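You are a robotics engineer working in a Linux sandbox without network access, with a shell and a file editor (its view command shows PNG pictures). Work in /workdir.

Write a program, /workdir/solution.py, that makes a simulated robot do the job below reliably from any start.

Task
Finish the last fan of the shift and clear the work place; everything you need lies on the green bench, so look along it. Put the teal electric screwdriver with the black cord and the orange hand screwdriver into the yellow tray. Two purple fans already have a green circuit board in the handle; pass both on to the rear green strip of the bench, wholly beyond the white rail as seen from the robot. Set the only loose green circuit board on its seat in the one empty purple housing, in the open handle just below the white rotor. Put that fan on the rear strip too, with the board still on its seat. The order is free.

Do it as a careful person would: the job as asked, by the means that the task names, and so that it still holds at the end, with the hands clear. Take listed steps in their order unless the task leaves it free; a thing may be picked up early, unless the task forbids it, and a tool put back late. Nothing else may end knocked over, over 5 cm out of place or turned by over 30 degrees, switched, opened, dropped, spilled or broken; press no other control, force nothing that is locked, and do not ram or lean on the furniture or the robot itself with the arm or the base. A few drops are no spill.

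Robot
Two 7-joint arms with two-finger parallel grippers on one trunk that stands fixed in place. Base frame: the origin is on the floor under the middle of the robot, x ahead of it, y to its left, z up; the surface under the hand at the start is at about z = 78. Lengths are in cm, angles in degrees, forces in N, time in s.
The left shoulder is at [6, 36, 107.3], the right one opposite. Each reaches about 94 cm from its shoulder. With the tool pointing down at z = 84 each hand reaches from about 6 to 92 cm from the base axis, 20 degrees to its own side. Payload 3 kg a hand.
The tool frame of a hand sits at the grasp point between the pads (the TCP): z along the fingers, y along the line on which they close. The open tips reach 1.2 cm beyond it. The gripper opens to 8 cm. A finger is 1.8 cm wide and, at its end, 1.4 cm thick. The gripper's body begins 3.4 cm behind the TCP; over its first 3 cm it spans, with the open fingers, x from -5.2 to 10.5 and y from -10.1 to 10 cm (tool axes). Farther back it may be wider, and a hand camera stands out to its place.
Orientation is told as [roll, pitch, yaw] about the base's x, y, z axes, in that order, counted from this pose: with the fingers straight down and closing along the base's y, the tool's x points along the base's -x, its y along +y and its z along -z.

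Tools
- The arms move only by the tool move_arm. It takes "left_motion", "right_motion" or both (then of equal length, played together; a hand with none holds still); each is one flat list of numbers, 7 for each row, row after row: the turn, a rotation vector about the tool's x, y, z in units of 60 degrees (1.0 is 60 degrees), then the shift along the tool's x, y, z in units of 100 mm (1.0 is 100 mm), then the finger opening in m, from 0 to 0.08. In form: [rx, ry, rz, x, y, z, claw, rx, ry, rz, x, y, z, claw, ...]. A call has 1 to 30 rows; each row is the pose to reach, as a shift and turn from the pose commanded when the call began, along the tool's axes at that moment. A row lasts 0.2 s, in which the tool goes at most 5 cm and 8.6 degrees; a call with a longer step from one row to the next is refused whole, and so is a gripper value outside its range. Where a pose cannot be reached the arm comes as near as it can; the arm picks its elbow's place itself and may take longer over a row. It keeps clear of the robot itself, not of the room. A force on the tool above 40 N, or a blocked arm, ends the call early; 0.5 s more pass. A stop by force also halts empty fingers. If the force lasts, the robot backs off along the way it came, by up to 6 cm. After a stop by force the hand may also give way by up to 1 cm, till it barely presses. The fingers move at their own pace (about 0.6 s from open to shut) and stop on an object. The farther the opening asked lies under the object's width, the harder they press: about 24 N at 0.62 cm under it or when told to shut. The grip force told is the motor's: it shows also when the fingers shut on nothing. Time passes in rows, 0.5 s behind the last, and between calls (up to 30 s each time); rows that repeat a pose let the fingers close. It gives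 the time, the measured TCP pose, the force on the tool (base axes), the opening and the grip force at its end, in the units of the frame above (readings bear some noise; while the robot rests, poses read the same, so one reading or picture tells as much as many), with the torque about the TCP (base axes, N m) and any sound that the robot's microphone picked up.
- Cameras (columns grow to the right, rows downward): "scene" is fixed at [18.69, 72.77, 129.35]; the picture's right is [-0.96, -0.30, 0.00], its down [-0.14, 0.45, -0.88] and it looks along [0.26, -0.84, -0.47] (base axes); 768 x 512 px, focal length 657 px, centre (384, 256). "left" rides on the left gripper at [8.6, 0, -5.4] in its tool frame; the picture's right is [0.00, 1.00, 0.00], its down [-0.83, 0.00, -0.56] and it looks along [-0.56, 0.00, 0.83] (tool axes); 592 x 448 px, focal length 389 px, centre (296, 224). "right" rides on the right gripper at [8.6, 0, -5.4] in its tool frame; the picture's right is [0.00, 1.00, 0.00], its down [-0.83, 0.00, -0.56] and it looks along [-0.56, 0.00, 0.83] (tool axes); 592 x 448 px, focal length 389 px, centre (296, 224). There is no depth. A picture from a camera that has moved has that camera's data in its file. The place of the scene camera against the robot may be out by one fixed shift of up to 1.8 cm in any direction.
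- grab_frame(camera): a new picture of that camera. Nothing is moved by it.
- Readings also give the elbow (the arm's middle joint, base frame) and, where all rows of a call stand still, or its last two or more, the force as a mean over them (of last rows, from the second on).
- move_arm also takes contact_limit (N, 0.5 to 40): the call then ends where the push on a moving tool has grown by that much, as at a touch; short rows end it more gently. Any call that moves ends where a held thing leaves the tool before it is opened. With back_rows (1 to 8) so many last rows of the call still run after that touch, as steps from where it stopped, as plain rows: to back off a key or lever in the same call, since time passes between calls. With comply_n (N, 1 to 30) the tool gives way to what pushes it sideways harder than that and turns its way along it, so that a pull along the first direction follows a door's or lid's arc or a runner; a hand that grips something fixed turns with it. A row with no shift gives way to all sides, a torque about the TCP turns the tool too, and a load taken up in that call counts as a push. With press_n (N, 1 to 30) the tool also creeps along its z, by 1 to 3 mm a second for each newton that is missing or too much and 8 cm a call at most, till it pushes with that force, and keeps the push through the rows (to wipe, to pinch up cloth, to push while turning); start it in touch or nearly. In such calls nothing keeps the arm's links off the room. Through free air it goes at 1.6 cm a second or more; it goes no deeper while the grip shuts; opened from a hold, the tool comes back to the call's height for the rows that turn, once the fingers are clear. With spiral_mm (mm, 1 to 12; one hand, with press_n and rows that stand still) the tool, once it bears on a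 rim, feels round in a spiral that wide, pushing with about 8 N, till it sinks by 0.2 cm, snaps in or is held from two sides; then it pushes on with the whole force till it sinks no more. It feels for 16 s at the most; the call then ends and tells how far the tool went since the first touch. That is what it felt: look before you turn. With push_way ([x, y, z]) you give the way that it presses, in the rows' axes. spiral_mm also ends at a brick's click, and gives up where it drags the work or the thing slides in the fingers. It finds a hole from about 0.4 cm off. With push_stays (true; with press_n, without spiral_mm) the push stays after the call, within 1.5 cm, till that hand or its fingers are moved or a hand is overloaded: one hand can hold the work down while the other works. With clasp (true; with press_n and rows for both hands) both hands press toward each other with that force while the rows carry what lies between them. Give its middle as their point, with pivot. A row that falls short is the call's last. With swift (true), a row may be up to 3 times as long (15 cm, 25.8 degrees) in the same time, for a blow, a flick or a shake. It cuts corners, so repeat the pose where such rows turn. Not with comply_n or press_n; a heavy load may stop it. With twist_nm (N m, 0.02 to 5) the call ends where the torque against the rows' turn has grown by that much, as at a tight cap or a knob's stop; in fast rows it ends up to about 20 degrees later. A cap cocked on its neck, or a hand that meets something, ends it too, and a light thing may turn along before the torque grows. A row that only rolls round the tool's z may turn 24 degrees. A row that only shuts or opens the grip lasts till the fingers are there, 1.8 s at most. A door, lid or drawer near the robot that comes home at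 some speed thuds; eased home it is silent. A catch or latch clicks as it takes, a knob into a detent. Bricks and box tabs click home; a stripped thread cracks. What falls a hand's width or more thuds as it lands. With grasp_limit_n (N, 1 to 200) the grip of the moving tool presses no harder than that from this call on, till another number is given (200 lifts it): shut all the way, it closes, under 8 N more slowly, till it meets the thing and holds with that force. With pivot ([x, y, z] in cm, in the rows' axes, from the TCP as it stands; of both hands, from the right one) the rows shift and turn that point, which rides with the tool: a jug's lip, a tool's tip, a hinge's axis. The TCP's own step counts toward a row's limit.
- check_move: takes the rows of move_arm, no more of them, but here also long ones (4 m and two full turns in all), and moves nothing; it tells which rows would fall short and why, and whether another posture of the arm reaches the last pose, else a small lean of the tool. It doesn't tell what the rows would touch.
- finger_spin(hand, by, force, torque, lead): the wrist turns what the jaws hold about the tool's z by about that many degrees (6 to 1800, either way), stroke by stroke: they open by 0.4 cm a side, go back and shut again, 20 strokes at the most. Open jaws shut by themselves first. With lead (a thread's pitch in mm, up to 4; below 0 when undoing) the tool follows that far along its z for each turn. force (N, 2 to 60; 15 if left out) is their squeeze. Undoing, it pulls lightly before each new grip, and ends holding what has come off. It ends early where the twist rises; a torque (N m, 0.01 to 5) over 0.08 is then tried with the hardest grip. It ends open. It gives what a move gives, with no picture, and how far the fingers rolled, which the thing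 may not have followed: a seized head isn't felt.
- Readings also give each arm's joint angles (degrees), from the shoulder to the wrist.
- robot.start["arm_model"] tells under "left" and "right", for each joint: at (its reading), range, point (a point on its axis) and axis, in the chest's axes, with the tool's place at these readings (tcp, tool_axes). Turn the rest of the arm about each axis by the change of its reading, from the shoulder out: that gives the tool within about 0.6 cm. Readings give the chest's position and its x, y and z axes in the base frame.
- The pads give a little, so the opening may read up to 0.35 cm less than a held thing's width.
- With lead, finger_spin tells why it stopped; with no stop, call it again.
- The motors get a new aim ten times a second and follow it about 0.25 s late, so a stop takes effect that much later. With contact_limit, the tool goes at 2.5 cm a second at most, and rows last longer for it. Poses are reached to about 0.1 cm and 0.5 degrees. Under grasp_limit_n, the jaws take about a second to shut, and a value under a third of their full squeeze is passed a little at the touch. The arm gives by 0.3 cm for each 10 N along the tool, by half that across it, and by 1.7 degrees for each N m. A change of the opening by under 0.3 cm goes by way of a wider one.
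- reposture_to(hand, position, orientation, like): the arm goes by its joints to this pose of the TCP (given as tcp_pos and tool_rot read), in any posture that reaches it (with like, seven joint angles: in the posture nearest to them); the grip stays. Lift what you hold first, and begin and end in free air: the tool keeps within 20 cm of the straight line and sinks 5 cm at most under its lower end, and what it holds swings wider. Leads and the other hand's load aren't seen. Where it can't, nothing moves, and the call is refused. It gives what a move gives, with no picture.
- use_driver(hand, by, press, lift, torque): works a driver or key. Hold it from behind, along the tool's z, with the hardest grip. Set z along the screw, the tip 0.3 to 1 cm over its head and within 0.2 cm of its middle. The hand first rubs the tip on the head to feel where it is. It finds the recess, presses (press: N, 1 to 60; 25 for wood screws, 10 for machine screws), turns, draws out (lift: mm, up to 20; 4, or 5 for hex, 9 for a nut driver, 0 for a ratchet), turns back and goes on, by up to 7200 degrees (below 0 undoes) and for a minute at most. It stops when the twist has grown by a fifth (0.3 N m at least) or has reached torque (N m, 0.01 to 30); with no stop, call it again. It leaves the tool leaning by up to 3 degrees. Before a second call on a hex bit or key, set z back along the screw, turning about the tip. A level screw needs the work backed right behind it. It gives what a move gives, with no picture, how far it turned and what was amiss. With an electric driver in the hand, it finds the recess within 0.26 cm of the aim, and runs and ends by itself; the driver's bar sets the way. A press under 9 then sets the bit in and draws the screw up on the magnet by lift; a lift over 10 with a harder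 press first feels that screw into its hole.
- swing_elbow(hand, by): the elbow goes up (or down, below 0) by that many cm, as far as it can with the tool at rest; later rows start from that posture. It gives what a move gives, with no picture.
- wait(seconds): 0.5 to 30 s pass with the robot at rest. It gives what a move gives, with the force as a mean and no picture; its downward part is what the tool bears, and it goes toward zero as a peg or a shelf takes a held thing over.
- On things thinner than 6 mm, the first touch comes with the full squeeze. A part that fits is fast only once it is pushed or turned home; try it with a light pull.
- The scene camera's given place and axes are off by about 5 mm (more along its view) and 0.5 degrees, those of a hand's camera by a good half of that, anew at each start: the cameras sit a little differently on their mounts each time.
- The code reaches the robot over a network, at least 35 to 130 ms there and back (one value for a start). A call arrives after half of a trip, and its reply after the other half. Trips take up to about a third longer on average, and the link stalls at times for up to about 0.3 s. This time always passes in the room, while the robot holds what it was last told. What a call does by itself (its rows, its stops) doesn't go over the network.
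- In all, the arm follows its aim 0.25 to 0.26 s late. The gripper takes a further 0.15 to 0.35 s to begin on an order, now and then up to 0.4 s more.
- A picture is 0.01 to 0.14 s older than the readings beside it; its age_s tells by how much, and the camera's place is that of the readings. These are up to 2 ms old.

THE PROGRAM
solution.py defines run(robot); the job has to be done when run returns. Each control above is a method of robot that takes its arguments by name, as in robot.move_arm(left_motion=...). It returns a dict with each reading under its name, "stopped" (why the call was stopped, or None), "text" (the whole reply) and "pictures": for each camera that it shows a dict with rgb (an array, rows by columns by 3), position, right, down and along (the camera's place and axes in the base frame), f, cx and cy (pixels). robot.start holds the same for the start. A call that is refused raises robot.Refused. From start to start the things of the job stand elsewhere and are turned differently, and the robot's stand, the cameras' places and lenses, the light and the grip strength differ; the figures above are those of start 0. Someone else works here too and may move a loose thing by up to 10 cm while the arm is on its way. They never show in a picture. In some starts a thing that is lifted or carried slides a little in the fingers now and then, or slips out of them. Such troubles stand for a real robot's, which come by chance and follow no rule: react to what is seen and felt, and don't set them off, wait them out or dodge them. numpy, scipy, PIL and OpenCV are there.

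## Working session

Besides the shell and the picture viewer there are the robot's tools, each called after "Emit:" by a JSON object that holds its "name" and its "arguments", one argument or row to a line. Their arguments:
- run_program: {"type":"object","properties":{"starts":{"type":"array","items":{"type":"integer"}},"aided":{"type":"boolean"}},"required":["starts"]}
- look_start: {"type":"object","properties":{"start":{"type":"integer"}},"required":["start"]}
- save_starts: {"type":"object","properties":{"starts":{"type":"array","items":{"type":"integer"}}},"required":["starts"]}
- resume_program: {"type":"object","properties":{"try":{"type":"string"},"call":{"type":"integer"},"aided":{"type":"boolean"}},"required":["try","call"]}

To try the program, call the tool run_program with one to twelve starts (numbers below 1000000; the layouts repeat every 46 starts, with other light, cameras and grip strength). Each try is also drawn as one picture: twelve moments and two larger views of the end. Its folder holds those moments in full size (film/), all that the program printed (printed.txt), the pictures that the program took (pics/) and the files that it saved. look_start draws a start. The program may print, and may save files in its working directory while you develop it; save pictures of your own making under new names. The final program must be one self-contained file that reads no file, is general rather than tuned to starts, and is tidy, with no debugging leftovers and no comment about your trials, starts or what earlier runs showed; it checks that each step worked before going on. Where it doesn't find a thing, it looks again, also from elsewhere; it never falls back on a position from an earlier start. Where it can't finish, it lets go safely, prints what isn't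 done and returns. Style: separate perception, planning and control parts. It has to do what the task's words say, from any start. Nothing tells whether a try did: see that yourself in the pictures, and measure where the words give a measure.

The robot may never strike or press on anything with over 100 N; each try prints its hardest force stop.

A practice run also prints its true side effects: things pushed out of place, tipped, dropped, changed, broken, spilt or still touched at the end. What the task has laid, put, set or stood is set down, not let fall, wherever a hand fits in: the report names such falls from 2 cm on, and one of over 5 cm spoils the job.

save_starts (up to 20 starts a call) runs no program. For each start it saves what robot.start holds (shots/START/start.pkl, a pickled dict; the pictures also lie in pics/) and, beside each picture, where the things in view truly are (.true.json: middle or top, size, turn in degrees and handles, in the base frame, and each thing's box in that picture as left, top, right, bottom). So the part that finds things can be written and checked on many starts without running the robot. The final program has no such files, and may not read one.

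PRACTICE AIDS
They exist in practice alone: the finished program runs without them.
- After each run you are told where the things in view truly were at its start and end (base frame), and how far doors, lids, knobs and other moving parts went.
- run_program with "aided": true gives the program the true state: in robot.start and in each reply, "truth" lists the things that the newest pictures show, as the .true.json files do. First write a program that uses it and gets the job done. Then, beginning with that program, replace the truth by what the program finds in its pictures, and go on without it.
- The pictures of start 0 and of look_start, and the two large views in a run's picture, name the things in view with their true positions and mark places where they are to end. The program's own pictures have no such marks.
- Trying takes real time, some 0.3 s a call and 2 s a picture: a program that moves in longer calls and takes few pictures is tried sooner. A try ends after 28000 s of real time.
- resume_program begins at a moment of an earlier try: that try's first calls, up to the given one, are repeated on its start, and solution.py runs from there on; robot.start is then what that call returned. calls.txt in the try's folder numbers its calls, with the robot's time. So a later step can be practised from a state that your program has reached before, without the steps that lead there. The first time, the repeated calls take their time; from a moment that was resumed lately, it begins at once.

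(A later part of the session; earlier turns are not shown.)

```bash
cd /workdir && cat src/a_head.py src/b_models.py src/c0_view.py
```

```text
"""Finish the last fan and clear the bench.

Lengths are in cm and angles in degrees, in the robot's base frame unless a name says otherwise.
The parts: geometry, models of the things, perception, planning, control, and the job itself.
"""
from collections import Counter
from contextlib import contextmanager, suppress
from copy import copy
from dataclasses import dataclass, replace
from functools import cached_property
from itertools import product

import cv2
import numpy as np
from scipy import ndimage
from scipy.optimize import least_squares
from scipy.spatial.transform import Rotation

# ----------------------------------------------------------------------------------------------
# Geometry
# ----------------------------------------------------------------------------------------------

BENCH_Z = 78.0
TRAVEL_Z = BENCH_Z + 12.0
UP = np.array([0.0, 0.0, 1.0])
TOOL_DOWN = np.diag([-1.0, 1.0, -1.0])
CAMERA_OFFSET = np.array([8.6, 0.0, -5.4])
CAMERA_AXIS = np.array([-0.5624, 0.0, 0.8269])
CAMERA_LEAN = 34.22
TIP_LENGTH = 1.2
WIDE_OPEN = 8.0
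RELEASE = 0.9


def wrap(angle):
    return (angle + 180.0) % 360.0 - 180.0


@dataclass(frozen=True)
class Pose:
    """A frame: its origin, and its turn as yaw about z after pitch about y after roll about x."""
    pos: np.ndarray
    yaw: float = 0.0
    pitch: float = 0.0
    roll: float = 0.0

    @staticmethod
    def of(pos, rot):
        angles = np.arctan2([rot[1, 0], -rot[2, 0], rot[2, 1]], [rot[0, 0], np.hypot(rot[0, 0], rot[1, 0]), rot[2, 2]])
        return Pose(np.array(pos, float), *np.degrees(angles))

    @cached_property
    def rot(self):
        angles = np.radians([self.yaw, self.pitch, self.roll])
        (cy, cp, cr), (sy, sp, sr) = np.cos(angles), np.sin(angles)
        return np.array([[cy * cp, cy * sp * sr - sy * cr, cy * sp * cr + sy * sr],
                         [sy * cp, sy * sp * sr + cy * cr, sy * sp * cr - cy * sr],
                         [-sp, cp * sr, cp * cr]])

    @property
    def values(self):
        return np.r_[self.pos, self.yaw, self.pitch, self.roll]

    @property
    def tool_axes(self):
        return self.rot @ TOOL_DOWN

    @property
    def tilt(self):
        return float(np.degrees(np.arccos(np.clip(self.rot[2, 2], -1.0, 1.0))))

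    def world(self, points):
        return np.asarray(points, float) @ self.rot.T + self.pos

    def local(self, points):
        return (np.asarray(points, float) - self.pos) @ self.rot

    def __matmul__(self, other):
        return Pose.of(self.world(other.pos), self.rot @ other.rot)

    def inverse(self):
        return Pose.of(self.local(np.zeros(3)), self.rot.T)

    def shifted(self, shift):
        return replace(self, pos=self.pos + shift)

    def raised(self, height):
        return self.shifted(UP * height)

    def turned(self, angle):
        return replace(self, yaw=self.yaw + angle)

    def backed(self, length):
        """Shifted along its own z."""
        return self.shifted(self.rot[:, 2] * length)

    def at_height(self, z):
        return self.raised(z - self.pos[2])


def pose(x, y, z, yaw=0.0, pitch=0.0, roll=0.0):
    return Pose(np.array([x, y, z], float), yaw, pitch, roll)


def turn_between(first, second):
    return float(np.degrees(Rotation.from_matrix(first.rot.T @ second.rot).magnitude()))


def distance(first, second):
    return float(np.linalg.norm(first.pos - second.pos))


def gaps(points, discs):
    """For each point and each disc (x, y, radius, ...), the level distance to the disc's rim."""
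    return np.linalg.norm(points[..., None, :2] - discs[:, :2], axis=-1) - discs[:, 2]


# ----------------------------------------------------------------------------------------------
# Models of the things, each in its own frame
# ----------------------------------------------------------------------------------------------

@dataclass(frozen=True)
class Patch:
    """Level points that should answer to a colour layer."""
    layer: str
    points: np.ndarray
    weight: float


@dataclass(frozen=True)
class Edge:
    """Points of an outline; the colour layer rises along their normals."""
    layer: str
    points: np.ndarray
    normals: np.ndarray


def spread(low, high, spacing):
    count = max(1, round(abs(high - low) / spacing))
    return low + (high - low) * (np.arange(count) + 0.5) / count


def area(layer, xs, ys, z, spacing, weight=1.0):
    x, y = np.meshgrid(spread(*xs, spacing), spread(*ys, spacing))
    return Patch(layer, np.c_[x.ravel(), y.ravel(), np.full(x.size, z)], weight)


def circle_points(centre, radius, z, count, arc=(0.0, 360.0)):
    angles = np.radians(spread(*arc, (arc[1] - arc[0]) / count))
    return np.c_[centre[0] + radius * np.cos(angles), centre[1] + radius * np.sin(angles), np.full(count, z)]


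def hoop(layer, centre, radius, z, count, weight=1.0, arc=(0.0, 360.0)):
    return Patch(layer, circle_points(centre, radius, z, count, arc), weight)


def line(layer, start, end, z, spacing=0.2):
    """A straight edge whose left side answers more strongly."""
    start, run = np.array(start, float), np.subtract(end, start)
    length = np.linalg.norm(run)
    points = start + np.outer(spread(0.0, 1.0, spacing / length), run)
    normal = np.array([-run[1], run[0], 0.0]) / length
    return [Edge(layer, np.c_[points, np.full(len(points), z)], np.tile(normal, (len(points), 1)))]


def box(layer, xs, ys, z, inside=1, sides="SENW", spacing=0.15):
    """The edges of a rectangle that answers more (inside=1) or less (-1) than what is around it."""
    (x0, x1), (y0, y1) = xs, ys
    runs = {"S": ((x0, y0), (x1, y0)), "E": ((x1, y0), (x1, y1)), "N": ((x1, y1), (x0, y1)), "W": ((x0, y1), (x0, y0))}
    return [edge for side in sides for edge in line(layer, *runs[side][::inside], z, spacing)]


def ring(layer, centre, radius, z, inside=1, count=12, arc=(0.0, 360.0)):
    points = circle_points(centre, radius, z, count, arc)
    return [Edge(layer, points, inside * (np.array([*centre, z]) - points) / radius)]


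@dataclass(frozen=True, eq=False)
class Grip:
    """The hand's pose in a thing's frame, its opening beforehand, the width it meets and how hard it presses."""
    pose: Pose
    opening: float
    width: float
    force: float = 200.0


def either_way(place, *details):
    """A grip, and the same one with the camera on the other side."""
    return [Grip(place @ pose(0, 0, 0, turn), *details) for turn in (180.0, 0.0)]


def snug(places, width):
    """Grips for tight places."""
    return [grip for place in places for grip in either_way(place, width + RELEASE, width)]


@dataclass(frozen=True, eq=False)
class Model:
    name: str
    patches: list
    edges: list
    anchor: Patch  # one telling point, from which a search starts
    grain: float  # how coarsely it may be searched for
    outline: list  # discs (x, y, radius, top) that cover it
    span: float = 36.0  # the camera's distance for a close look
    pass_mark: float = 0.72  # the least agreement of a match
    least_support: float = 0.25  # the least share of its edges that a close look has to bear out
    grips: tuple = ()  # lists of grips, the best first
    levels: tuple = (0.0,)  # the heights over the bench of what it may lie on
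    rest: Pose = pose(0, 0, 0)  # how it lies on a level surface
    carry_height: float = 2.2  # how far over the bare bench it is carried

    @cached_property
    def underside(self):
        """Points (x, y, z, radius) under it: the middle of each disc of its outline, and that disc's rim."""
        bottom = -self.rest.pos[2]
        rims = np.vstack([circle_points(disc[:2], disc[2], bottom, 8) for disc in self.outline])
        return np.vstack([[(x, y, bottom, radius) for x, y, radius, _ in self.outline], np.pad(rims, ((0, 0), (0, 1)))])


# The rail's frame has y along it and x away from the robot.
RAIL_HALF_WIDTH, RAIL_TOP = 2.0, 0.8
RAIL = Model(
    "white rail",
    patches=[area("pale", (-1.6, 1.6), (-45.0, 45.0), RAIL_TOP, 1.6, 2.0),
             *(area("bench", xs, (-45.0, 45.0), RAIL_TOP, 1.6) for xs in ((-3.4, -2.6), (2.4, 3.2)))],
    edges=box("ungreen", (-RAIL_HALF_WIDTH, RAIL_HALF_WIDTH), (-45.0, 45.0), RAIL_TOP, sides="EW", spacing=1.5),
    anchor=hoop("pale", (0.0, 0.0), 0.0, RAIL_TOP, 1),
    grain=0.5,
    outline=[],
)

# The hand's frame is that of its Pose: x away from the camera, y across the fingers, z up from the grasp point.
NEAR_FACE = pose(0, 0, 0, pitch=-90.0)


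def finger_blocks(gap):
    """The corners of each finger's pad and of its shank."""
    shapes = ([(-1.15, 0.0), (-1.15, 1.5), (0.8, 0.0), (0.8, 1.6)], [(0.7, 0.8), (0.7, 1.9), (3.4, 0.8), (3.4, 4.6)])
    return [np.array([(x, side * (gap / 2 + y), z) for z, y in shape for x in (-width, width)])
            for side in (-1, 1) for shape, width in zip(shapes, (0.95, 1.2))]


def hand_underside(gap):
    """Points (x, y, z, radius) on the underside of the fingers, the gripper's body and its camera."""
    fingers = [(x, side * (gap / 2 + y), z, 0.0) for side in (-1, 1) for x in (-0.9, 0.9)
               for y, z in ((0.0, -TIP_LENGTH), (1.5, -TIP_LENGTH), (1.9, 0.7), (2.8, 1.6), (3.7, 2.5))]
    body = [(x, y, 3.4, 0.0) for x in np.linspace(-5.2, 5.2, 5) for y in np.linspace(-10.1, 10.1, 9)]
    return np.array(fingers + body + [(x, y, 3.4, 0.0) for x in (-10.5, -8.0) for y in (-3.0, 0.0, 3.0)])


def finger_edges(gap):
    """In the frame NEAR_FACE: each finger's tip and back against the bench, and the seam between it and its pad."""
    edges = []
    for side in (-1, 1):
        tip = [(-0.99, side * (gap / 2 + y)) for y in (0.8, 0.2)][::side]
        seam = [(z, side * (gap / 2 + 0.97)) for z in (-0.6, 0.45)][::side]
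        back = [(z, side * (gap / 2 + 1.48)) for z in (0.45, -0.6)][::side]
        edges += line("ungreen", *tip, 0.78, 0.04) + line("light", *seam, 0.9, 0.08) + line("ungreen", *back, 0.9, 0.1)
    return edges


# A fan lies open side up on its head. x runs across the handle, y towards the head, z up from the foot.
HEAD = (0.0, 4.8)
POSTS = ((-0.139, 0.249), (0.562, -1.767))
BOSSES = ((2.815, 3.284), (-2.783, 3.237))


def wall_edge(side, inset, z, inside, low, high):
    """An edge along the top of a handle wall; the handle narrows towards its end."""
    return line("light", *[(side * (2.155 - inset + 0.0095 * y), y) for y in (low, high)][::side * inside], z, 0.3)


FAN_ENDS = [
    *(edge for boss in BOSSES for edge in ring("light", boss, 0.184, 3.605) + ring("light", boss, 0.077, 3.605, -1)),
    *ring("light", HEAD, 3.54, 3.56, 1, 14, (245, 300)), *ring("light", HEAD, 3.4, 3.58, -1, 20, (245, 345)),
    *ring("light", HEAD, 3.005, 3.6, 1, 20, (250, 345)),
    *(edge for xs in ((1.25, 1.9), (-1.9, -1.25)) for edge in box("light", xs, (-8.235, -8.093), 3.56, sides="SN")),
    *box("light", (-0.95, 0.95), (-8.532, -8.424), 3.46, sides="SN"),
]
FAN_SHELL = [
    *FAN_ENDS,
    *(edge for side, high in ((1, -0.8), (-1, 1.6))
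      for edge in wall_edge(side, 0.0, 3.61, 1, -7.9, high) + wall_edge(side, 0.177, 3.7, -1, -7.9, high)),
    *box("light", (-1.0, 0.9), (-2.4, -2.245), 3.36, sides="SN"), *box("light", (-0.9, 0.8), (0.727, 0.88), 3.36, sides="SN"),
]
# What the hand's camera sees of a fan while the hand holds a board over the seat.
FAN_ASLANT = FAN_ENDS + wall_edge(1, 0.177, 3.7, -1, -7.9, -2.8) + wall_edge(-1, 0.09, 3.7, 1, -7.9, -3.5)
EMPTY_SEAT = [
    *(edge for post in POSTS for edge in ring("light", post, 0.262, 3.065) + ring("light", post, 0.11, 3.065, -1)),
    *box("light", (-0.28, 0.5), (-0.845, -0.125), 2.39, -1),
]
FAN = Model(
    "fan",
    patches=[
        hoop("white", HEAD, 1.0, 5.0, 8, 2.0),
        hoop("pale", HEAD, 3.2, 3.8, 16),
        area("pale", (-1.5, 1.5), (-7.8, -2.8), 3.2, 1.0, 1.5),
        area("pale", (-2.0, -1.9), (-8.0, 1.5), 3.6, 0.9), area("pale", (1.9, 2.0), (-8.0, 1.5), 3.6, 0.9),
        area("bench", (-2.8, -2.6), (-8.0, -0.5), 3.0, 0.8), area("bench", (2.6, 2.8), (-8.0, -0.5), 3.0, 0.8),
        area("bench", (-2.0, 2.0), (-9.1, -8.9), 3.0, 0.8),
        hoop("bench", HEAD, 4.4, 3.0, 10, 0.5, arc=(20, 160)),
    ],
    edges=FAN_SHELL,
    anchor=hoop("white", HEAD, 0.0, 5.0, 1),
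    grain=0.8,
    outline=[(*HEAD, 3.9, 5.0), *((x, y, 1.4, 4.2) for x in (-1.0, 1.0) for y in (-7.4, -5.6, -3.8, -2.0, -0.2))],
    span=18.0,
    least_support=0.4,
    grips=(either_way(pose(0.0, -4.6, 3.0, 90.0), 6.2, 4.2), snug([pose(0.0, y, 3.0, 90.0) for y in (-4.6, -6.3)], 4.2)),
    levels=(0.0, RAIL_TOP),
)

# The board's frame is in the middle of its plate's upper face, with x towards the USB socket.
RINGS = ((-0.31, 1.006), (0.395, -1.004))
CHIPS = (((-1.36, -0.76), (0.44, 0.92)), ((-0.25, 0.055), (0.3, 0.585)), ((-0.66, -0.175), (-1.205, -0.905)))
SOCKETS = (((-1.584, -0.955), (-1.1, -0.1)), ((0.98, 1.585), (-1.355, -0.552)))
USB, COIL = ((0.97, 1.96), (0.19, 1.01)), ((0.28, 0.713), (-0.17, 0.785))
# Held by its narrow white socket, the board leaves its rim free to go into the housing.
SOCKET_GRIPS = either_way(pose(-1.1, -0.6, 0.28, pitch=-6.0) @ pose(0, 0, TIP_LENGTH), 1.5, 0.9, 8.0)
BOARD = Model(
    "circuit board",
    patches=[
        *(hoop("warm", centre, 0.18, 0.0, 6, 0.5) for centre in RINGS),
        *(area("warm", *socket, 0.5, 0.25, 0.7) for socket in SOCKETS),
        area("warm", (0.4, 0.6), (-0.1, 0.7), 0.15, 0.15),
        area("pale", (1.15, 1.85), (0.3, 0.9), 0.27, 0.25),
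        *(area("dim", *chip, 0.1, 0.2, 0.4) for chip in CHIPS),
        area("cool", (-0.8, 0.1), (-0.75, 0.7), 0.0, 0.3, 0.7), area("cool", (0.9, 1.5), (-0.35, 0.0), 0.0, 0.2, 0.3),
        area("busy", (-1.4, 1.4), (-1.2, 1.2), 0.0, 0.5, 0.7),
        hoop("bare", (0.15, 0.0), 2.9, -0.2, 20, 2.0),
    ],
    edges=[
        *(edge for centre in RINGS for edge in ring("light", centre, 0.24, 0.0) + ring("light", centre, 0.11, 0.0, -1)),
        *box("ungreen", *CHIPS[0], 0.05, sides="EW"), *box("ungreen", *CHIPS[1], 0.14), *box("ungreen", *CHIPS[2], 0.09),
        *(edge for socket in SOCKETS for edge in box("light", *socket, 0.525)),
        *box("ungreen", *USB, 0.27),
        *box("warmth", *COIL, 0.15),
    ],
    anchor=hoop("trim", (0.5, 0.3), 0.0, 0.15, 1),
    grain=0.25,
    outline=[(0.15, 0.0, 2.2, 1.0)],
    span=16.0,
    least_support=0.55,
    grips=(SOCKET_GRIPS + either_way(pose(0, 0, 0, pitch=-12.0) @ pose(0.17, 0.45, 0.9, 90.0), 4.8, 3.5, 8.0),),
    levels=(0.0, RAIL_TOP),
    rest=pose(0, 0, 0.44, pitch=12.0),
    carry_height=1.2,
)
# What the hand's own camera sees of a held board, looking over the USB socket at a slant.
HELD_BOARD = [edge for layer, xs, ys, z, inside, sides in (
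    ("ungreen", (1.05, 1.9), (0.156, 1.065), 0.15, 1, "SN"), ("ungreen", (0.89, 1.9), (0.3, 0.9), 0.27, 1, "W"),
    ("ungreen", (1.0, 1.535), (-1.3, -0.6), 0.0, 1, "E"), ("ungreen", (1.05, 1.55), (-1.355, -0.575), 0.525, 1, "SN"),
    ("light", (0.966, 1.55), (-1.3, -0.6), 0.525, 1, "W"), ("warmth", (0.196, 0.68), (-0.158, 0.785), 0.15, 1, "SNW"),
    ("ungreen", (-0.25, 0.055), (0.29, 0.614), 0.14, 1, "SN"), ("ungreen", (-0.66, -0.175), (-1.24, -0.887), 0.09, 1, "SN"),
    ("light", (-1.51, -0.991), (-0.95, -0.25), 0.525, 1, "E"), ("light", (-1.511, -1.071), (-0.95, -0.25), 0.525, -1, "EW"),
) for edge in box(layer, xs, ys, z, inside, sides, 0.08)] + ring("warmth", RINGS[0], 0.256, 0.0, 1, 20)
# Lines on the board that the motor's lead crosses when the board is under it, and when it is past the small socket too.
UNDER_MOTOR_LEAD = np.linspace((0.0, 0.6, 0.4), (1.7, 0.6, 0.4), 30)
BEHIND_SOCKET = np.linspace((0.0, -0.95, 0.525), (1.4, -0.95, 0.525), 30)
SEAT = pose(0.169, -0.76, 3.165)

# Both screwdrivers have x towards the tip and z up from what they lie on.
ELECTRIC = Model(
    "electric screwdriver",
    patches=[
        area("teal", (2.2, 8.0), (-1.9, 0.9), 3.0, 0.9, 2.0), area("teal", (-6.0, -1.0), (1.3, 2.1), 3.0, 0.8),
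        area("teal", (-6.0, -1.0), (-2.2, -1.6), 2.8, 0.8, 0.5), area("teal", (-6.8, -5.8), (-1.2, 0.8), 2.8, 0.7, 0.5),
        area("white", (-4.0, -1.2), (-0.1, 0.8), 3.8, 0.7), area("dark", (9.6, 11.0), (-1.4, 0.5), 2.8, 0.7),
        area("ground", (-6.0, 11.0), (-3.9, -3.7), 1.5, 1.0, 0.7), area("ground", (7.0, 15.0), (2.0, 2.2), 1.5, 1.0, 0.5),
    ],
    edges=[
        *line("teal", (1.0, -2.33), (6.0, -2.25), 1.9, 0.3), *line("teal", (7.5, 1.35), (1.5, 1.5), 1.9, 0.3),
        *line("teal", (-2.0, 2.57), (-4.8, 2.55), 1.9, 0.3), *line("teal", (-5.0, -2.55), (-3.2, -2.6), 1.9, 0.3),
        *line("teal", (8.85, -1.7), (8.85, -0.9), 2.6), *line("teal", (8.85, 0.0), (8.85, 0.8), 2.6),
        *line("teal", (-7.25, 0.2), (-7.25, -1.1), 2.3),
        *box("teal", (-4.2, -0.92), (-1.0, 0.95), 3.8, -1, spacing=0.3),
    ],
    anchor=hoop("teal", (5.0, -0.45), 0.0, 3.0, 1),
    grain=1.0,
    outline=[(-12.0, -0.4, 0.8, 2.5), (-10.8, 2.0, 0.8, 3.2), (-9.3, 0.7, 1.8, 2.8), (-7.0, 0.3, 2.2, 3.6),
             (7.0, -0.45, 2.0, 3.7), (10.0, -0.45, 1.7, 3.4),
             *((x, 0.0, radius, top) for x in (-4.0, -1.5, 1.0, 4.0) for radius, top in ((3.0, 2.9), (2.1, 3.8))),
             (13.0, -0.45, 1.1, 2.5), (15.0, -0.45, 0.9, 2.2), (16.4, -0.45, 0.6, 2.2)],
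    span=26.0,
    pass_mark=0.62,
    grips=(either_way(pose(-0.75, 0.0, 1.9), 7.0, 5.05),
           snug([pose(-0.75, 0.0, z, pitch=pitch) for z in (1.9, 2.5) for pitch in (0.0, 12.0, -12.0)], 5.05),
           snug([pose(7.3, -0.45, z) for z in (1.9, 2.5)], 3.6) + snug([pose(-4.9, 0.0, z) for z in (1.9, 2.5)], 5.05)),
)
MANUAL = Model(
    "hand screwdriver",
    patches=[
        area("orange", (-10.4, -9.2), (-1.2, 1.2), 2.2, 0.5), area("orange", (-2.3, -0.3), (-1.0, 1.0), 2.2, 0.5, 2.0),
        area("drab", (-8.6, -3.0), (-1.1, 1.1), 2.4, 0.7, 2.0), area("drab", (1.0, 8.0), (-0.1, 0.1), 1.4, 0.7, 0.5),
        area("ground", (-10.0, 8.0), (2.2, 2.4), 1.5, 1.2, 0.5), area("ground", (-10.0, 8.0), (-2.4, -2.2), 1.5, 1.2, 0.5),
    ],
    edges=[
        *box("orange", (-2.5, -0.05), (-0.7, 0.7), 2.3, sides="W"), *line("orange", (-0.05, 0.4), (-0.05, 0.9), 1.6),
        *line("orange", (-0.05, -0.9), (-0.05, -0.4), 1.6), *line("orange", (-10.65, 0.5), (-10.65, -0.5), 1.6),
        *box("orange", (-2.3, -0.5), (-1.3, 1.3), 1.5, sides="SN"),
        *box("ungreen", (-9.5, -5.0), (-1.62, 1.62), 1.55, sides="SN", spacing=0.3),
        *box("ungreen", (0.8, 8.2), (-0.28, 0.24), 1.4, sides="SN", spacing=0.5),
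    ],
    anchor=hoop("orange", (-1.3, 0.0), 0.0, 2.2, 1),
    grain=0.7,
    outline=[*((x, 0.0, radius, top) for x in (-9.0, -7.0, -5.0, -3.0, -1.2) for radius, top in ((1.8, 2.4), (1.2, 3.2))),
             *((x, 0.0, 0.9, 1.8) for x in np.linspace(1.0, 9.0, 6))],
    span=24.0,
    grips=(either_way(pose(-4.3, 0.0, 1.9), 5.2, 3.1),
           snug([pose(-4.3, 0.0, z, pitch=pitch) for z in (1.9, 2.3) for pitch in (0.0, 12.0, -12.0)], 3.1),
           snug([pose(x, 0.0, z) for x in (-1.5, -7.0) for z in (1.9, 2.3)], 3.0)),
)

# The tray and the box of screws have y along their length.
TRAY_FLOOR, TRAY_INSIDE = 0.3, np.array([10.0, 15.0])
TRAY = Model(
    "yellow tray",
    patches=[
        *(area("yellow", (x - 0.2, x + 0.2), (-14.0, 14.0), 4.0, 2.0) for x in (-10.2, 10.2)),
        *(area("yellow", (-9.0, 9.0), (y - 0.2, y + 0.2), 4.0, 2.0) for y in (-15.2, 15.2)),
        *(area("unyellow", (x - 0.2, x + 0.2), (-14.0, 14.0), 4.0, 2.0, 0.5) for x in (-12.0, 12.0)),
        *(area("unyellow", (-9.0, 9.0), (y - 0.2, y + 0.2), 4.0, 2.0, 0.5) for y in (-17.0, 17.0)),
    ],
    edges=[*box("yellow", (-11.0, 11.0), (-13.0, 13.0), 3.9, sides="EW", spacing=1.0),
           *box("yellow", (-8.0, 8.0), (-16.0, 16.0), 3.9, sides="SN", spacing=1.0)],
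    anchor=hoop("yellow", (0.0, 0.0), 0.0, TRAY_FLOOR, 1),
    grain=2.0,
    outline=[*((x, y, 0.7, 4.0) for x in (-10.5, 10.5) for y in np.linspace(-15.5, 15.5, 32)),
             *((x, y, 0.7, 4.0) for x in np.linspace(-9.5, 9.5, 20) for y in (-15.5, 15.5))],
)
# Slantwise and side by side, the screwdrivers lie flat in the tray, with room around them for the fingers.
TRAY_LAYOUTS = ({MANUAL: pose(5.2, 2.7, TRAY_FLOOR, -74.6), ELECTRIC: pose(-1.1, -2.1, TRAY_FLOOR, 116.0)},
                {MANUAL: pose(-5.2, 2.7, TRAY_FLOOR, -105.4), ELECTRIC: pose(1.1, -1.7, TRAY_FLOOR, 66.0)})
SCREW_BOX = Model(
    "box of screws",
    patches=[
        area("drab", (-4.2, 4.2), (-7.0, 7.0), 2.8, 1.2, 3.0), area("busy", (-3.5, 3.5), (-6.5, 6.5), 2.5, 1.5),
        *(area("bench", (x - 0.2, x + 0.2), (-7.0, 7.0), 2.0, 1.2, 0.5) for x in (-5.4, 5.4)),
        *(area("bench", (-4.0, 4.0), (y - 0.2, y + 0.2), 2.0, 1.2, 0.5) for y in (-8.2, 8.2)),
    ],
    edges=[],
    anchor=hoop("drab", (0.0, 0.0), 0.0, 2.8, 1),
    grain=1.5,
    outline=[(x, y, 1.7, 3.0) for x in np.linspace(-3.1, 3.1, 4) for y in np.linspace(-6.0, 6.0, 7)],
)


# ----------------------------------------------------------------------------------------------
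# Perception
# ----------------------------------------------------------------------------------------------

def ramp(values, low, high):
    return np.clip((values - low) / (high - low), 0.0, 1.0)


def colour_layers(rgb):
    """For each name, how well each pixel answers to it, mostly from 0 to 1."""
    red, green, blue = cv2.split(rgb.astype(np.float32))
    light = (red + green + blue) / 3.0
    level = light + 15.0
    greenness = np.minimum(green - red, green - blue) / level
    warmth = (red - blue) / level
    mean = cv2.GaussianBlur(light, (0, 0), 1.5)
    busy = ramp(np.sqrt(cv2.GaussianBlur((light - mean) ** 2, (0, 0), 1.5)) / (mean + 15.0), 0.03, 0.12)
    bench = ramp(greenness, 0.02, 0.08)
    neutral = (1.0 - bench) * ramp(np.abs(warmth), 0.45, 0.25)
    warm = ramp(warmth, 0.0, 0.12) * ramp(greenness, 0.2, 0.1)
    yellow = ramp(warmth, 0.25, 0.6) * ramp(green / (red + 1.0), 0.72, 0.82)
    return {
        "light": light / 255.0,
        "warmth": warmth,
        "ungreen": -np.clip(greenness, -0.1, 0.25) * 3.0,
        "bench": bench,
        "ground": np.maximum(bench, yellow),
        "bare": bench * (1.0 - busy),
        "busy": busy,
        "dark": ramp(light, 85.0, 55.0) * ramp(greenness, 0.3, 0.15),
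        "pale": neutral * ramp(light, 40.0, 75.0),
        "white": neutral * ramp(light, 110.0, 160.0),
        "drab": neutral * ramp(light, 200.0, 150.0),
        "dim": ramp(light / (cv2.GaussianBlur(light, (0, 0), 8.0) + 1.0), 1.0, 0.85),
        "warm": warm,
        "trim": warm * busy,
        "cool": 1.0 - warm,
        "yellow": yellow,
        "unyellow": 1.0 - yellow,
        "orange": ramp(warmth, 0.25, 0.5) * ramp(green / (red + 1.0), 0.82, 0.72),
        "red": ramp((red - green) / level, 0.4, 0.7),
        "teal": ramp(-warmth, 0.3, 0.55) * ramp((blue - green) / level, 0.0, 0.1),
    }


class View:
    """One picture of a hand's camera. mount is that camera's correction: a shift, then a turn."""

    def __init__(self, picture, tool, gap, mount):
        self.rgb = np.asarray(picture["rgb"])
        self.tool, self.gap, self.mount = tool, gap, mount
        self.told_position = tool.pos + tool.tool_axes @ CAMERA_OFFSET
        self.told_axes = Rotation.from_matrix(np.array([picture[k] for k in ("right", "down", "along")]).T).as_matrix()
        self.focal = float(picture["f"])
        self.centre = np.array([picture["cx"], picture["cy"]], float) - 0.5
        self.layers = colour_layers(self.rgb)
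        self.clear = self.mask(finger_blocks(gap))

    def mask(self, blocks):
        """The pixels that none of these blocks, given by their corners in the hand's frame, hides."""
        clear = np.ones(self.rgb.shape[:2], np.uint8)
        for corners in blocks:
            cv2.fillConvexPoly(clear, cv2.convexHull(self.project(self.tool.world(corners)).round().astype(np.int32)), 0)
        clear[:2], clear[-2:], clear[:, :2], clear[:, -2:] = 0, 0, 0, 0
        return clear.astype(bool)

    def camera(self, mount=None):
        mount = self.mount if mount is None else mount
        return (self.told_position + self.told_axes @ mount[:3],
                self.told_axes @ Rotation.from_rotvec(mount[3:], degrees=True).as_matrix())

    def project(self, points, mount=None):
        position, axes = self.camera(mount)
        seen = (points - position) @ axes
        return self.centre + self.focal * seen[..., :2] / np.maximum(seen[..., 2:], 0.5)

    def onto_level(self, pixels, z):
        position, axes = self.camera()
        rays = np.c_[(pixels - self.centre) / self.focal, np.ones(len(pixels))] @ axes.T
        return position + rays * ((z - position[2]) / np.minimum(rays[:, 2], -0.05))[:, None]

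    def indices(self, pixels):
        height, width = self.clear.shape
        return (np.clip(pixels[..., 1] + 0.5, 0, height - 1).astype(np.intp),
                np.clip(pixels[..., 0] + 0.5, 0, width - 1).astype(np.intp))

    def shows(self, points):
        return self.clear[self.indices(self.project(points))]

    def sample(self, layer, pixels):
        return ndimage.map_coordinates(self.layers[layer], [pixels[..., 1], pixels[..., 0]], order=1, mode="nearest")
```

```bash
cd /workdir && cat src/c1_fit.py src/c2_search.py
```

```text
@dataclass(frozen=True)
class Fit:
    """A thing's pose, and the share of its outline that the pictures bore out."""
    pose: Pose
    support: float


def find_edge(view, edge, place, reach):
    """Look along an edge's normals for its true place in a picture, up to reach cm either way."""
    pixels = view.project(place.world(edge.points))
    across = (view.project(place.world(edge.points + 0.01 * edge.normals)) - pixels) / 0.01
    along = view.project(place.world(edge.points + 0.01 * np.cross(UP, edge.normals))) - pixels
    normals = along[:, ::-1] * [1.0, -1.0] / np.linalg.norm(along, axis=1, keepdims=True)
    scale = np.sum(normals * across, axis=1)
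    normals *= np.sign(scale)[:, None]
    span = max(2.0, reach * float(np.median(np.abs(scale))))
    offsets = np.arange(-np.ceil(span) - 1.5, np.ceil(span) + 1.6, 0.5)
    probes = pixels[:, None] + offsets[:, None] * normals[:, None]
    profile = sum(view.sample(edge.layer, probes + side * normals[:, None, ::-1] * [1.0, -1.0]) for side in (-1, 0, 1)) / 3
    slope = ndimage.gaussian_filter1d(profile, 1.4, order=1, mode="nearest") * 2.0
    left, middle, right = slope[:, 1:-3], slope[:, 2:-2], slope[:, 3:-1]
    merit = middle * ((middle >= left) & (middle > right)) * np.exp(-0.5 * (offsets[2:-2] / span) ** 2)
    best = np.arange(len(pixels)), merit.argmax(axis=1)
    left, middle, right = left[best], middle[best], right[best]
    found = offsets[2:-2][best[1]] + 0.25 * (right - left) / np.maximum(2 * middle - left - right, 1e-6)
    seen = view.clear[view.indices(probes)].all(axis=1)
    weights = ramp(merit[best], 0.008, 0.04) * seen
    return pixels + normals * (found * (weights > 0))[:, None], normals, weights, seen


def gauss_newton_step(misses, values, weights, tolerance, expected, leeway):
    """One step of a fit that discounts misses beyond the tolerance and leans towards expected values."""
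    now = misses(values)
    jacobian = np.array([misses(values + 1e-3 * nudge) - now for nudge in np.diag(leeway)]).T / 1e-3
    weighted = jacobian.T * (weights / (1.0 + (now / tolerance) ** 2))
    step = np.linalg.solve(weighted @ jacobian + np.eye(len(values)), weighted @ now + (values - expected) / leeway)
    return values - step * leeway


FLAT = np.array([1.0, 1.0, 0.0, 1.0, 0.0, 0.0])
LEVEL = np.array([1.0, 1.0, 1.0, 1.0, 0.0, 0.0])
ROUND = np.array([1.0, 1.0, 1.0, 1.0, 1.0, 0.0])
FREE = np.ones(6)
MOUNT_LEEWAY = np.array([0.3, 0.3, 0.3, 0.15, 0.15, 0.15])


def fit_outline(edges, views, place, freedom=FLAT, reaches=(0.25, 0.12, 0.07, 0.05), calibrate=False):
    """Bring a pose to where the edges meet the pictures; with calibrate, the camera's mount too."""
    points = np.vstack([edge.points for edge in edges])
    state = np.r_[place.values, views[0].mount]
    free = np.flatnonzero(np.r_[freedom, np.full(6, calibrate)])
    start, leeway = state.copy(), np.array([2.0, 2.0, 1.0, 20.0, 10.0, 10.0, *MOUNT_LEEWAY])
    start[6:] *= not calibrate

    def misses(values, matches):
        state[free] = values
        world = pose(*state[:6]).world(points)
        return np.array([np.sum((view.project(world, state[6:] if calibrate else None) - pixels) * normals, axis=1)
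                         for view, (pixels, normals, _, _) in zip(views, matches)])

    for reach in reaches:
        found = [[find_edge(view, edge, pose(*state[:6]), reach) for edge in edges] for view in views]
        matches = [[np.concatenate(part) for part in zip(*in_view)] for in_view in found]
        weights = np.array([match[2] for match in matches])
        for _ in range(3):
            state[free] = gauss_newton_step(lambda values: misses(values, matches).ravel(), state[free], weights.ravel(),
                                            max(0.5, 6.0 * reach), start[free], leeway[free])
        if calibrate:
            views[0].mount[:] = state[6:]
    borne_out = (np.abs(misses(state[free], matches)) < 1.2) & (weights > 0.2)
    seen = np.array([match[3] for match in matches])
    return Fit(pose(*state[:6]), float(borne_out.sum() / max(seen.sum(), 0.4 * seen.size)))


def anchored(view, edges, place):
    """The view, with its camera shifted and turned till it shows the edges exactly at this pose."""
    error, moved = place @ fit_outline(edges, [view], place, FREE).pose.inverse(), copy(view)
    moved.told_position, moved.told_axes = error.world(view.told_position), error.rot @ view.told_axes
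    return moved


def snap_outline(edges, views, places, radius, freedom=FLAT, tries=3):
    """The best fit within a radius of any of these poses, from the few shifts at which the edges show most contrast."""
    steps = np.arange(-radius, radius + 0.01, 0.08)
    shifts = np.stack([*np.meshgrid(steps, steps), np.zeros((len(steps),) * 2)], axis=-1)
    contrast = np.zeros((len(places), *shifts.shape[:2]))
    for (place, scores), view, edge in product(zip(places, contrast), views, edges):
        inner, outer = (view.sample(edge.layer, view.project(place.world(edge.points + side * edge.normals) + shifts[:, :, None]))
                        for side in (0.05, -0.05))
        scores += np.clip(inner - outer, -0.15, 0.15).sum(axis=-1)
    peaks = np.argwhere(contrast == ndimage.maximum_filter(contrast, (3, 5, 5)))
    peaks = peaks[np.argsort(-contrast[tuple(peaks.T)])[:tries]]
    starts = [places[k].shifted(shifts[row, column]) for k, row, column in peaks]
    return max((fit_outline(edges, views, start, freedom) for start in starts), key=lambda fit: fit.support)


def agreement(model, views, places):
    """How well the pictures agree, from 0 to 1, with a model at each (x, y, z, yaw, pitch, roll)."""
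    points = np.vstack([patch.points for patch in model.patches])
    turns = Rotation.from_euler("ZYX", places[:, 3:], degrees=True).as_matrix()
    world = points @ turns.transpose(0, 2, 1) + places[:, None, :3]
    ends = np.cumsum([len(patch.points) for patch in model.patches])
    total, seen = np.full(world.shape[:2], 0.004, np.float32), np.full(world.shape[:2], 0.01, np.float32)
    for view in views:
        near = np.flatnonzero(view.shows(world[:, ::12]).any(axis=1))
        rows, columns = view.indices(view.project(world[near]))
        clear = view.clear[rows, columns]
        values = [view.layers[patch.layer][rows[:, end - len(patch.points):end], columns[:, end - len(patch.points):end]]
                  for patch, end in zip(model.patches, ends)]
        total[near] += np.hstack(values) * clear
        seen[near] += clear
    weights = np.concatenate([np.full(len(patch.points), patch.weight / len(patch.points)) for patch in model.patches])
    return (total / seen) @ weights / weights.sum()


def seeds(model, views, level, allowed):
    """Places of the model at rest on a level that put its anchor on a pixel of its colour."""
    anchor = model.rest.world(model.anchor.points[0])
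    spots = []
    for view in views:
        rows, columns = np.nonzero((view.layers[model.anchor.layer] > 0.6) & view.clear)
        spots.append(view.onto_level(np.c_[columns, rows], level + anchor[2])[:, :2])
    spots = np.unique(np.round(np.vstack(spots) / model.grain), axis=0) * model.grain
    spots = spots[allowed(spots)] if len(spots) else spots
    turned = [pose(0, 0, level, yaw) @ pose(*-anchor[:2], 0.0) @ model.rest for yaw in range(0, 360, 12)]
    return np.vstack([np.pad(spots, ((0, 0), (0, 4))) + place.values for place in turned])


def climb(model, views, place, freedom=FLAT):
    """The best agreement near a place, and where it is."""
    moves = np.array(list(product(*[(0.0, -1.0, 1.0) if free else (0.0,) for free in freedom])))
    for size in (0.5,) * int(freedom.sum()) + (0.25, 0.25, 0.25, 0.12, 0.12):
        places = place + moves * size * np.repeat([model.grain, 10.0], 3)
        scores = agreement(model, views, places)
        place = places[scores.argmax()]
    return float(scores.max()), pose(*place)


def search(model, views, allowed, count=1, level=BENCH_Z):
    """The poses of a model's best separate matches; allowed(points) picks where to look."""
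    places = seeds(model, views, level, allowed)
    if not len(places):
        return []
    scores = np.concatenate([agreement(model, views, part) for part in np.array_split(places, len(places) // 3000 + 1)])
    found = []
    for _ in range(count + 4):
        if scores.max() <= 0.0:
            break
        place = places[scores.argmax()]
        found.append(climb(model, views, place))
        scores[(np.linalg.norm(places[:, :2] - place[:2], axis=1) < 4.0 * model.grain)
               & (np.abs(wrap(places[:, 3] - place[3])) < 40.0)] = 0.0
    matches = []
    for score, place in sorted(found, key=lambda match: -match[0]):
        anchor = place.world(model.anchor.points)
        if score > model.pass_mark and all(np.linalg.norm(anchor - other.world(model.anchor.points)) > 5.0 for other in matches):
            matches.append(place)
    return matches[:count]
```

```bash
cd /workdir && cat src/d_plan.py src/d2_plan.py
```

```text
# ----------------------------------------------------------------------------------------------
# Planning
# ----------------------------------------------------------------------------------------------

class Kinematics:
    """One arm's reach, with its elbow up."""
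    MARGINS = np.array([10.0, 10.0, 10.0, 6.0, 10.0, 10.0, 10.0])
    LEAST_ELBOW_BEND = 45.0
    WRIST = np.array([0.0, 0.0, 28.0])
    SHOULDER_RADIUS = 20.0

    def __init__(self, start, side):
        model = start["arm_model"][side]
        chest, axes = np.array(start["chest position"], float), np.array(start["chest axes"], float)
        self.side, self.sense = side, 1.0 if side == "right" else -1.0
        self.zero = np.array(model["at"], float)
        self.limits = np.array(model["range"], float)
        self.points = np.array(model["point"]) @ axes + chest
        self.axes = np.array(model["axis"]) @ axes
        self.tcp = np.array(model["tcp"]) @ axes + chest
        self.tool_axes = (np.array(model["tool_axes"]) @ axes).T
        self.shoulder, self.other_shoulder = self.points[0], self.points[0] * [1.0, -1.0, 1.0]

    def chain(self, joints):
        """A point on each joint's axis, the axes, and the tool's place and axes."""
        turns = Rotation.from_rotvec(self.axes * (joints - self.zero)[:, None], degrees=True).as_matrix()
        rot, shift, points, axes = np.eye(3), np.zeros(3), [], []
        for point, axis, turn in zip(self.points, self.axes, turns):
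            points.append(rot @ point + shift)
            axes.append(rot @ axis)
            shift = shift + rot @ (point - turn @ point)
            rot = rot @ turn
        return np.array(points), np.array(axes), rot @ self.tcp + shift, rot @ self.tool_axes

    def is_wound(self, joints, tool):
        """Whether the shoulder has turned over, or the elbow has sunk far under its planned place."""
        planned = self.inverse(tool)
        return planned is not None and (abs(joints[2]) > 65.0 or self.chain(planned)[0][3, 2] - self.chain(joints)[0][3, 2] > 7.0)

    def azimuth(self, pos):
        return np.degrees(np.arctan2(pos[1] - self.shoulder[1], pos[0] - self.shoulder[0]))

    def unwound(self, tool):
        """The same pose, with its yaw counted the way round that the last joint can go."""
        middle = self.azimuth(tool.pos) - self.sense * self.limits[6].mean()
        return replace(tool, yaw=middle + wrap(tool.yaw - middle))

    def inverse(self, tool):
        azimuth, axes = self.azimuth(tool.pos), tool.tool_axes
        last = self.sense * (azimuth - self.unwound(tool).yaw)
        joints = np.array([self.sense * azimuth, 10.0, 0.0, 115.0, 0.0, 75.0, last])
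        for _ in range(25):
            points, hinges, tcp, rot = self.chain(joints)
            error = np.r_[(tool.pos - tcp) / 30.0, Rotation.from_matrix(axes @ rot.T).as_rotvec()]
            if np.linalg.norm(error) < 2e-3:
                return joints
            jacobian = np.vstack([np.cross(hinges, tcp - points).T / 30.0, hinges.T])
            jacobian[:, 2] = 0.0
            step = jacobian.T @ np.linalg.solve(jacobian @ jacobian.T + 1e-3 * np.eye(6), error)
            joints = joints + np.degrees(step) * min(1.0, 0.4 / np.abs(step).max())
        return None

    def slack(self, *tools):
        """The least room, in degrees, that any joint has left at these poses; below 0 if out of reach."""
        least = np.inf
        for tool in tools:
            joints = self.inverse(tool)
            if joints is None or np.linalg.norm(tool.world(self.WRIST)[:2] - self.other_shoulder[:2]) < self.SHOULDER_RADIUS:
                return -90.0
            room = np.minimum(joints - self.limits[:, 0], self.limits[:, 1] - joints) - self.MARGINS
            least = min(least, room.min(), joints[3] - self.LEAST_ELBOW_BEND)
            if least < 0:
                break
        return least

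    def swing(self, start, goal, step, turn):
        """Poses from start to goal along which the joints turn evenly, and never sink below both ends."""
        first, last = self.inverse(start), self.inverse(goal)
        if first is None or last is None:
            return straight(start, goal, step, turn)
        floor, count = min(start.pos[2], goal.pos[2]), 1
        while True:
            places = [self.chain(first + (last - first) * k / count)[2:] for k in range(1, count)]
            poses = [Pose.of([*tcp[:2], max(tcp[2], floor)], axes @ TOOL_DOWN) for tcp, axes in places] + [goal]
            longest = max(max(distance(a, b) / step, turn_between(a, b) / turn) for a, b in zip([start] + poses, poses))
            longest = max(longest, abs(last[6] - first[6]) / count / 90.0)
            if longest <= 1.0:
                return poses
            count = int(count * longest) + 1


def straight(start, goal, step, turn):
    """Evenly spaced poses on the straight line from start to goal."""
    change = Rotation.from_matrix(start.rot.T @ goal.rot).as_rotvec()
    count = int(max(distance(start, goal) / step, turn_between(start, goal) / turn)) + 1
    return [Pose.of(start.pos + (goal.pos - start.pos) * k / count, start.rot @ Rotation.from_rotvec(change * k / count).as_matrix())
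            for k in range(1, count + 1)]


def viewpoint(target, span, yaw, slant=0.0):
    """The tool pose whose camera looks at a point, slant degrees off the vertical."""
    tool = pose(0, 0, 0, yaw, CAMERA_LEAN - slant)
    return tool.shifted(np.asarray(target) - tool.tool_axes @ (CAMERA_OFFSET + CAMERA_AXIS * span))


def lift_needed(underside, tool, obstacles, beside, above):
    """How far the tool must rise till each point is that far beside or above every obstacle."""
    points = tool.world(underside[:, :3])
    over = gaps(points, obstacles) - underside[:, 3:] < beside
    return float(np.max((obstacles[:, 3] + above - points[:, 2:])[over], initial=0.0))


def board_by_corner(x, y, z, pitch, roll):
    """The board's pose in the fan's frame, told by its lower corner beside the USB socket."""
    return pose(x, y, z, 0.0, pitch, roll) @ pose(-1.61, 1.42, 0.1)


def way(*steps):
    return [board_by_corner(*step) for step in steps]


# Two leads arch over the seat. The board dives between them, slides under one, and sidesteps the other.
WAY_IN = way((0.2, -2.0, 5.5, 30, 8), (0.2, -2.0, 3.8, 30, 8))
UNDER_LEAD = way((0.2, -2.0, 3.3, 30, 8), (0.75, -2.0, 3.13, 25, 8), (1.5, -2.05, 3.12, 20, 8))
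PAST_LEAD = way((1.45, -2.1, 3.45, 18, 0), (1.45, -2.6, 3.5, 17, 0), (1.5, -2.6, 3.78, 12, 0), (2.15, -2.6, 3.78, 11, 0),
                (2.15, -2.6, 3.78, -4, 0))
OVER_WALL, OVER_SEAT = way((1.83, -2.12, 3.78, -5, 0), (1.83, -2.12, 3.55, 0, 0))
# From over the seat, its corner dips between the ribs and feels for one of them; then it is laid flat.
DIPPED, *WAY_DOWN = way((1.83, -2.08, 3.12, 3, 8), (1.86, -2.29, 3.12, 3, 8), (1.86, -2.28, 3.13, 2, 0), (1.83, -2.18, 3.13, 2, 0))


@dataclass(frozen=True)
class Transfer:
    side: str
    grip: Grip
    goal: Pose


class Planner:
    """Chooses hands, grips, places and paths."""
    RAIL_MARGIN = 3.0

    def __init__(self, reaches, bench):
        self.reaches, self.bench = reaches, bench
        self.failures = Counter()
        self.missed = {side: [] for side in reaches}

    def forget_failures(self, thing):
        self.failures = Counter({key: count for key, count in self.failures.items() if key[0] is not thing})

    def can_stand(self, side, tool, gap, obstacles, slack=0.0):
        return (lift_needed(hand_underside(gap), tool, obstacles, 0.3, 0.3) == 0.0
                and all(distance(tool, missed) > 4.0 or turn_between(tool, missed) > 25.0 for missed in self.missed[side])
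                and self.reaches[side].slack(tool, tool.at_height(max(tool.pos[2], TRAVEL_Z))) > slack)

    def viewpoint(self, sides, target, span, yaw, slant):
        """The hand and pose that come nearest to the view asked for."""
        obstacles = self.bench.obstacles()
        for more_slant, slack in ((0.0, 8.0), (0.0, 0.0), (15.0, 0.0), (30.0, 0.0)):
            for side in sides:
                for turn in (0, 20, -20, 40, -40, 60, -60, 90, -90, 120, -120, 150, -150, 180):
                    tool = viewpoint(target, span, yaw + turn, slant + more_slant)
                    if self.can_stand(side, tool.raised(-1.0), WIDE_OPEN, obstacles, slack):
                        return side, tool
        return None, None

    def holds(self, thing, grips, slack=0.0):
        """The hands and grips that can take a thing from where it lies, be that on the open fan."""
        obstacles = self.bench.obstacles(thing, self.bench.open_fan if self.bench.is_on_fan(thing) else None)
        return [(side, grip) for side in self.reaches for grip in grips
                if self.can_stand(side, thing.pose @ grip.pose, grip.opening, obstacles, slack)]

    def carry_path(self, side, thing, grip, start, end, bow=0.0):
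        """Tool poses from above start to above end, bowed to one side, each no higher than it has to be; None if out of reach."""
        reach = self.reaches[side]
        start, end = reach.unwound(replace(start, pitch=end.pitch, roll=end.roll)), reach.unwound(end)
        count = int(max(np.hypot(distance(start, end), np.pi * bow) / 1.9, abs(end.yaw - start.yaw) / 4.0)) + 2
        low, aside = min(start.pos[2], end.pos[2]), np.cross(UP, end.pos - start.pos)
        bows = np.outer(np.sin(np.linspace(0.0, np.pi, count)), aside * bow / max(np.linalg.norm(aside), 1e-6))
        path = [pose(*values).shifted(shift).at_height(low) for values, shift in zip(np.linspace(start.values, end.values, count), bows)]
        load = np.c_[grip.pose.local(thing.model.underside[:, :3]), thing.model.underside[:, 3]]
        underside = np.vstack([hand_underside(grip.width), load])
        whole_bench = [0.0, 0.0, np.inf, BENCH_Z + thing.model.carry_height - 0.6]
        obstacles = np.vstack([self.bench.obstacles(thing), whole_bench])
        lifts = ndimage.maximum_filter1d([lift_needed(underside, tool, obstacles, 0.6, 0.6) for tool in path], 5)
        path = [tool.raised(lift) for tool, lift in zip(path, lifts)]
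        return path if reach.slack(*path[::4]) > (3.0 if bow else -3.0) else None

    def safest_path(self, side, thing, grip, start, end):
        """The carry path that passes over other things least, and stays well on the bench; None if out of reach."""
        def risk(path):
            centres = np.array([(tool @ grip.pose.inverse()).pos for tool in path])
            room = self.bench.room(centres)
            near_edge = np.sum(room < min(room[0], room[-1], 8.0) - 1.0)
            lifted = np.sum(centres[:, 2] > BENCH_Z + thing.model.rest.pos[2] + thing.model.carry_height + 0.7)
            return 0.15 * len(path) + lifted + 2.0 * near_edge

        paths = [self.carry_path(side, thing, grip, start, end, bow) for bow in (0.0, -6.0, 6.0, -12.0, 12.0, -19.0, 19.0)]
        return min(filter(None, paths), key=risk, default=None)

    def transfer(self, thing, grips, goals, serves=lambda: True, slack=0.0):
        """The shortest, lowest way to bring a thing to a goal at which serves() holds; None if there is none."""
        def effort(goal):
            return 0.1 * distance(start, goal) + 0.02 * abs(wrap(goal.yaw - start.yaw))

        def is_useful(goal):
            with thing.supposed_at(goal):
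                return serves()

        start, obstacles = thing.pose, self.bench.obstacles(thing)
        holds = [(side, grip) for side, grip in self.holds(thing, grips, slack) if self.failures[thing, side, grip] < 2]
        best, least = None, np.inf
        for goal in sorted(goals, key=effort) if holds else ():
            if effort(goal) + 2.0 * thing.model.carry_height + grips[0].pose.pos[2] > least:
                break
            fitting = [(side, grip) for side, grip in holds if self.can_stand(side, goal @ grip.pose, grip.opening, obstacles, slack)]
            for side, grip in fitting if fitting and is_useful(goal) else ():
                path = self.carry_path(side, thing, grip, start @ grip.pose, goal @ grip.pose)
                if path:
                    lift = np.array([tool.pos[2] for tool in path]) - (goal @ grip.pose).pos[2]
                    cost = (effort(goal) + lift.max() + lift.mean() + 0.02 * abs(path[-1].yaw - path[0].yaw)
                            + grip.pose.pos[2] + 5.0 * self.failures[thing, side, grip])
                    if cost < least:
                        best, least = Transfer(side, grip, goal), cost
        return best

    def relocation(self, thing, serves=lambda: True):
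        """A transfer to a bare place at which serves() holds."""
        spots = self.work_spots(thing)
        return next(filter(None, (self.transfer(thing, grips, spots, serves) for grips in thing.model.grips)), None)

    def vacant(self, thing, spots, margin):
        """Those spots at which the thing keeps a margin from all others."""
        obstacles = self.bench.obstacles(thing)
        return [spot for spot, discs in zip(spots, map(thing.discs_at, spots))
                if (gaps(discs, obstacles) - discs[:, 2:3]).min(initial=np.inf) > margin]

    def bare(self, thing, spots, margin):
        """Those spots at which the thing lies on bare bench, with a margin from all others."""
        return self.vacant(thing, [spot for spot, discs in zip(spots, map(thing.discs_at, spots))
                                   if (self.bench.room(discs) - discs[:, 2]).min() > 0.6 * margin], margin)

    def tray_layouts(self):
        """The layouts in which the cord leads away from the robot; first the one that turns its screwdriver least."""
        tray, electric = self.bench.tray.pose, self.bench.drivers[1].pose
        layouts = [{model: tray.turned(turn) @ spot for model, spot in layout.items()} for layout in TRAY_LAYOUTS for turn in (0, 180)]
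        return sorted((layout for layout in layouts if layout[ELECTRIC].rot[0, 0] < 0.0),
                      key=lambda layout: turn_between(layout[ELECTRIC], electric or tray))

    def tray_spots(self, driver):
        """A screwdriver's place in the tray or, should the other one be in the way, places near it."""
        spots = [layout[driver.model] for layout in self.tray_layouts()]
        nearby = [spot @ pose(x, y, 0.0, turn) for spot in spots for x in (-0.7, 0.0, 0.7) for y in range(-3, 4) for turn in range(-12, 13, 4)]
        return self.vacant(driver, spots, 0.8)[:1] or self.vacant(driver, nearby, 0.3)

    def rear_spots(self, fan):
        spots = [self.bench.rail @ pose(0.0, y, 0.0, yaw) for y in np.arange(-50.0, 50.0, 2.0) for yaw in np.arange(0.0, 360.0, 30.0)]
        spots = [spot.shifted(self.bench.rail.rot[:, 0] * (self.RAIL_MARGIN - self.bench.past_rail(fan.discs_at(spot)).min()))
                 for spot in spots]
        return self.bare(fan, spots, 2.5)

    def work_spots(self, thing):
        """Bare places on the robot's side of the rail."""
        steps = np.arange(-45.0, 45.1, 3.0)
        points = np.array([(x, y) for x in steps for y in steps]) + thing.pose.pos[:2]
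        spots = [pose(x, y, BENCH_Z, thing.pose.yaw + turn) @ thing.model.rest
                 for x, y in points[self.bench.room(points) > 1.0] for turn in (0, 30, -30, 75, -75, 180)]
        return self.bare(thing, [spot for spot in spots if self.bench.short_of_rail(thing.discs_at(spot)).min() > 2.0], 1.5)

    def delivery(self, thing, goals):
        """A transfer to one of the goals or, if no good grip allows one, to a place from which one can be made."""
        best, *others = thing.model.grips
        return goals and (self.transfer(thing, best, goals) or self.transfer(thing, others[0], goals)
                          or self.relocation(thing, lambda: self.transfer(thing, best, goals, slack=3.0)))

    def seating_sides(self, slack=0.0):
        """The hands that can take the board and seat it in the open fan, as both lie."""
        board, fan, grip = self.bench.board, self.bench.open_fan, SOCKET_GRIPS[0]
        if self.bench.touches_rail(fan.discs[:1]):
            return []
        obstacles = self.bench.obstacles(board, fan)
        tools = [fan.pose @ step @ grip.pose for step in (WAY_IN[0], UNDER_LEAD[0], PAST_LEAD[-2], DIPPED, WAY_DOWN[-1])]
        return [side for side, _ in self.holds(board, [grip], slack)
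                if all(self.can_stand(side, tool, grip.opening, obstacles, slack) for tool in tools)
                and self.carry_path(side, board, grip, board.pose @ grip.pose, tools[0])]

    def seating_aid(self):
        """The thing to move, and its transfer, so that one hand can then seat the board, or the board be moved."""
        board, fan = self.bench.board, self.bench.open_fan
        with fan.supposed_at(None):
            board_lies_well = self.holds(board, SOCKET_GRIPS[:1], 3.0)
        if board_lies_well:
            return fan, self.relocation(fan, lambda: self.seating_sides(3.0))
        if self.holds(board, BOARD.grips[0]):
            return board, self.relocation(board, lambda: self.holds(board, SOCKET_GRIPS[:1], 5.0))
        return fan, self.relocation(fan, lambda: self.holds(board, BOARD.grips[0], 3.0))
```

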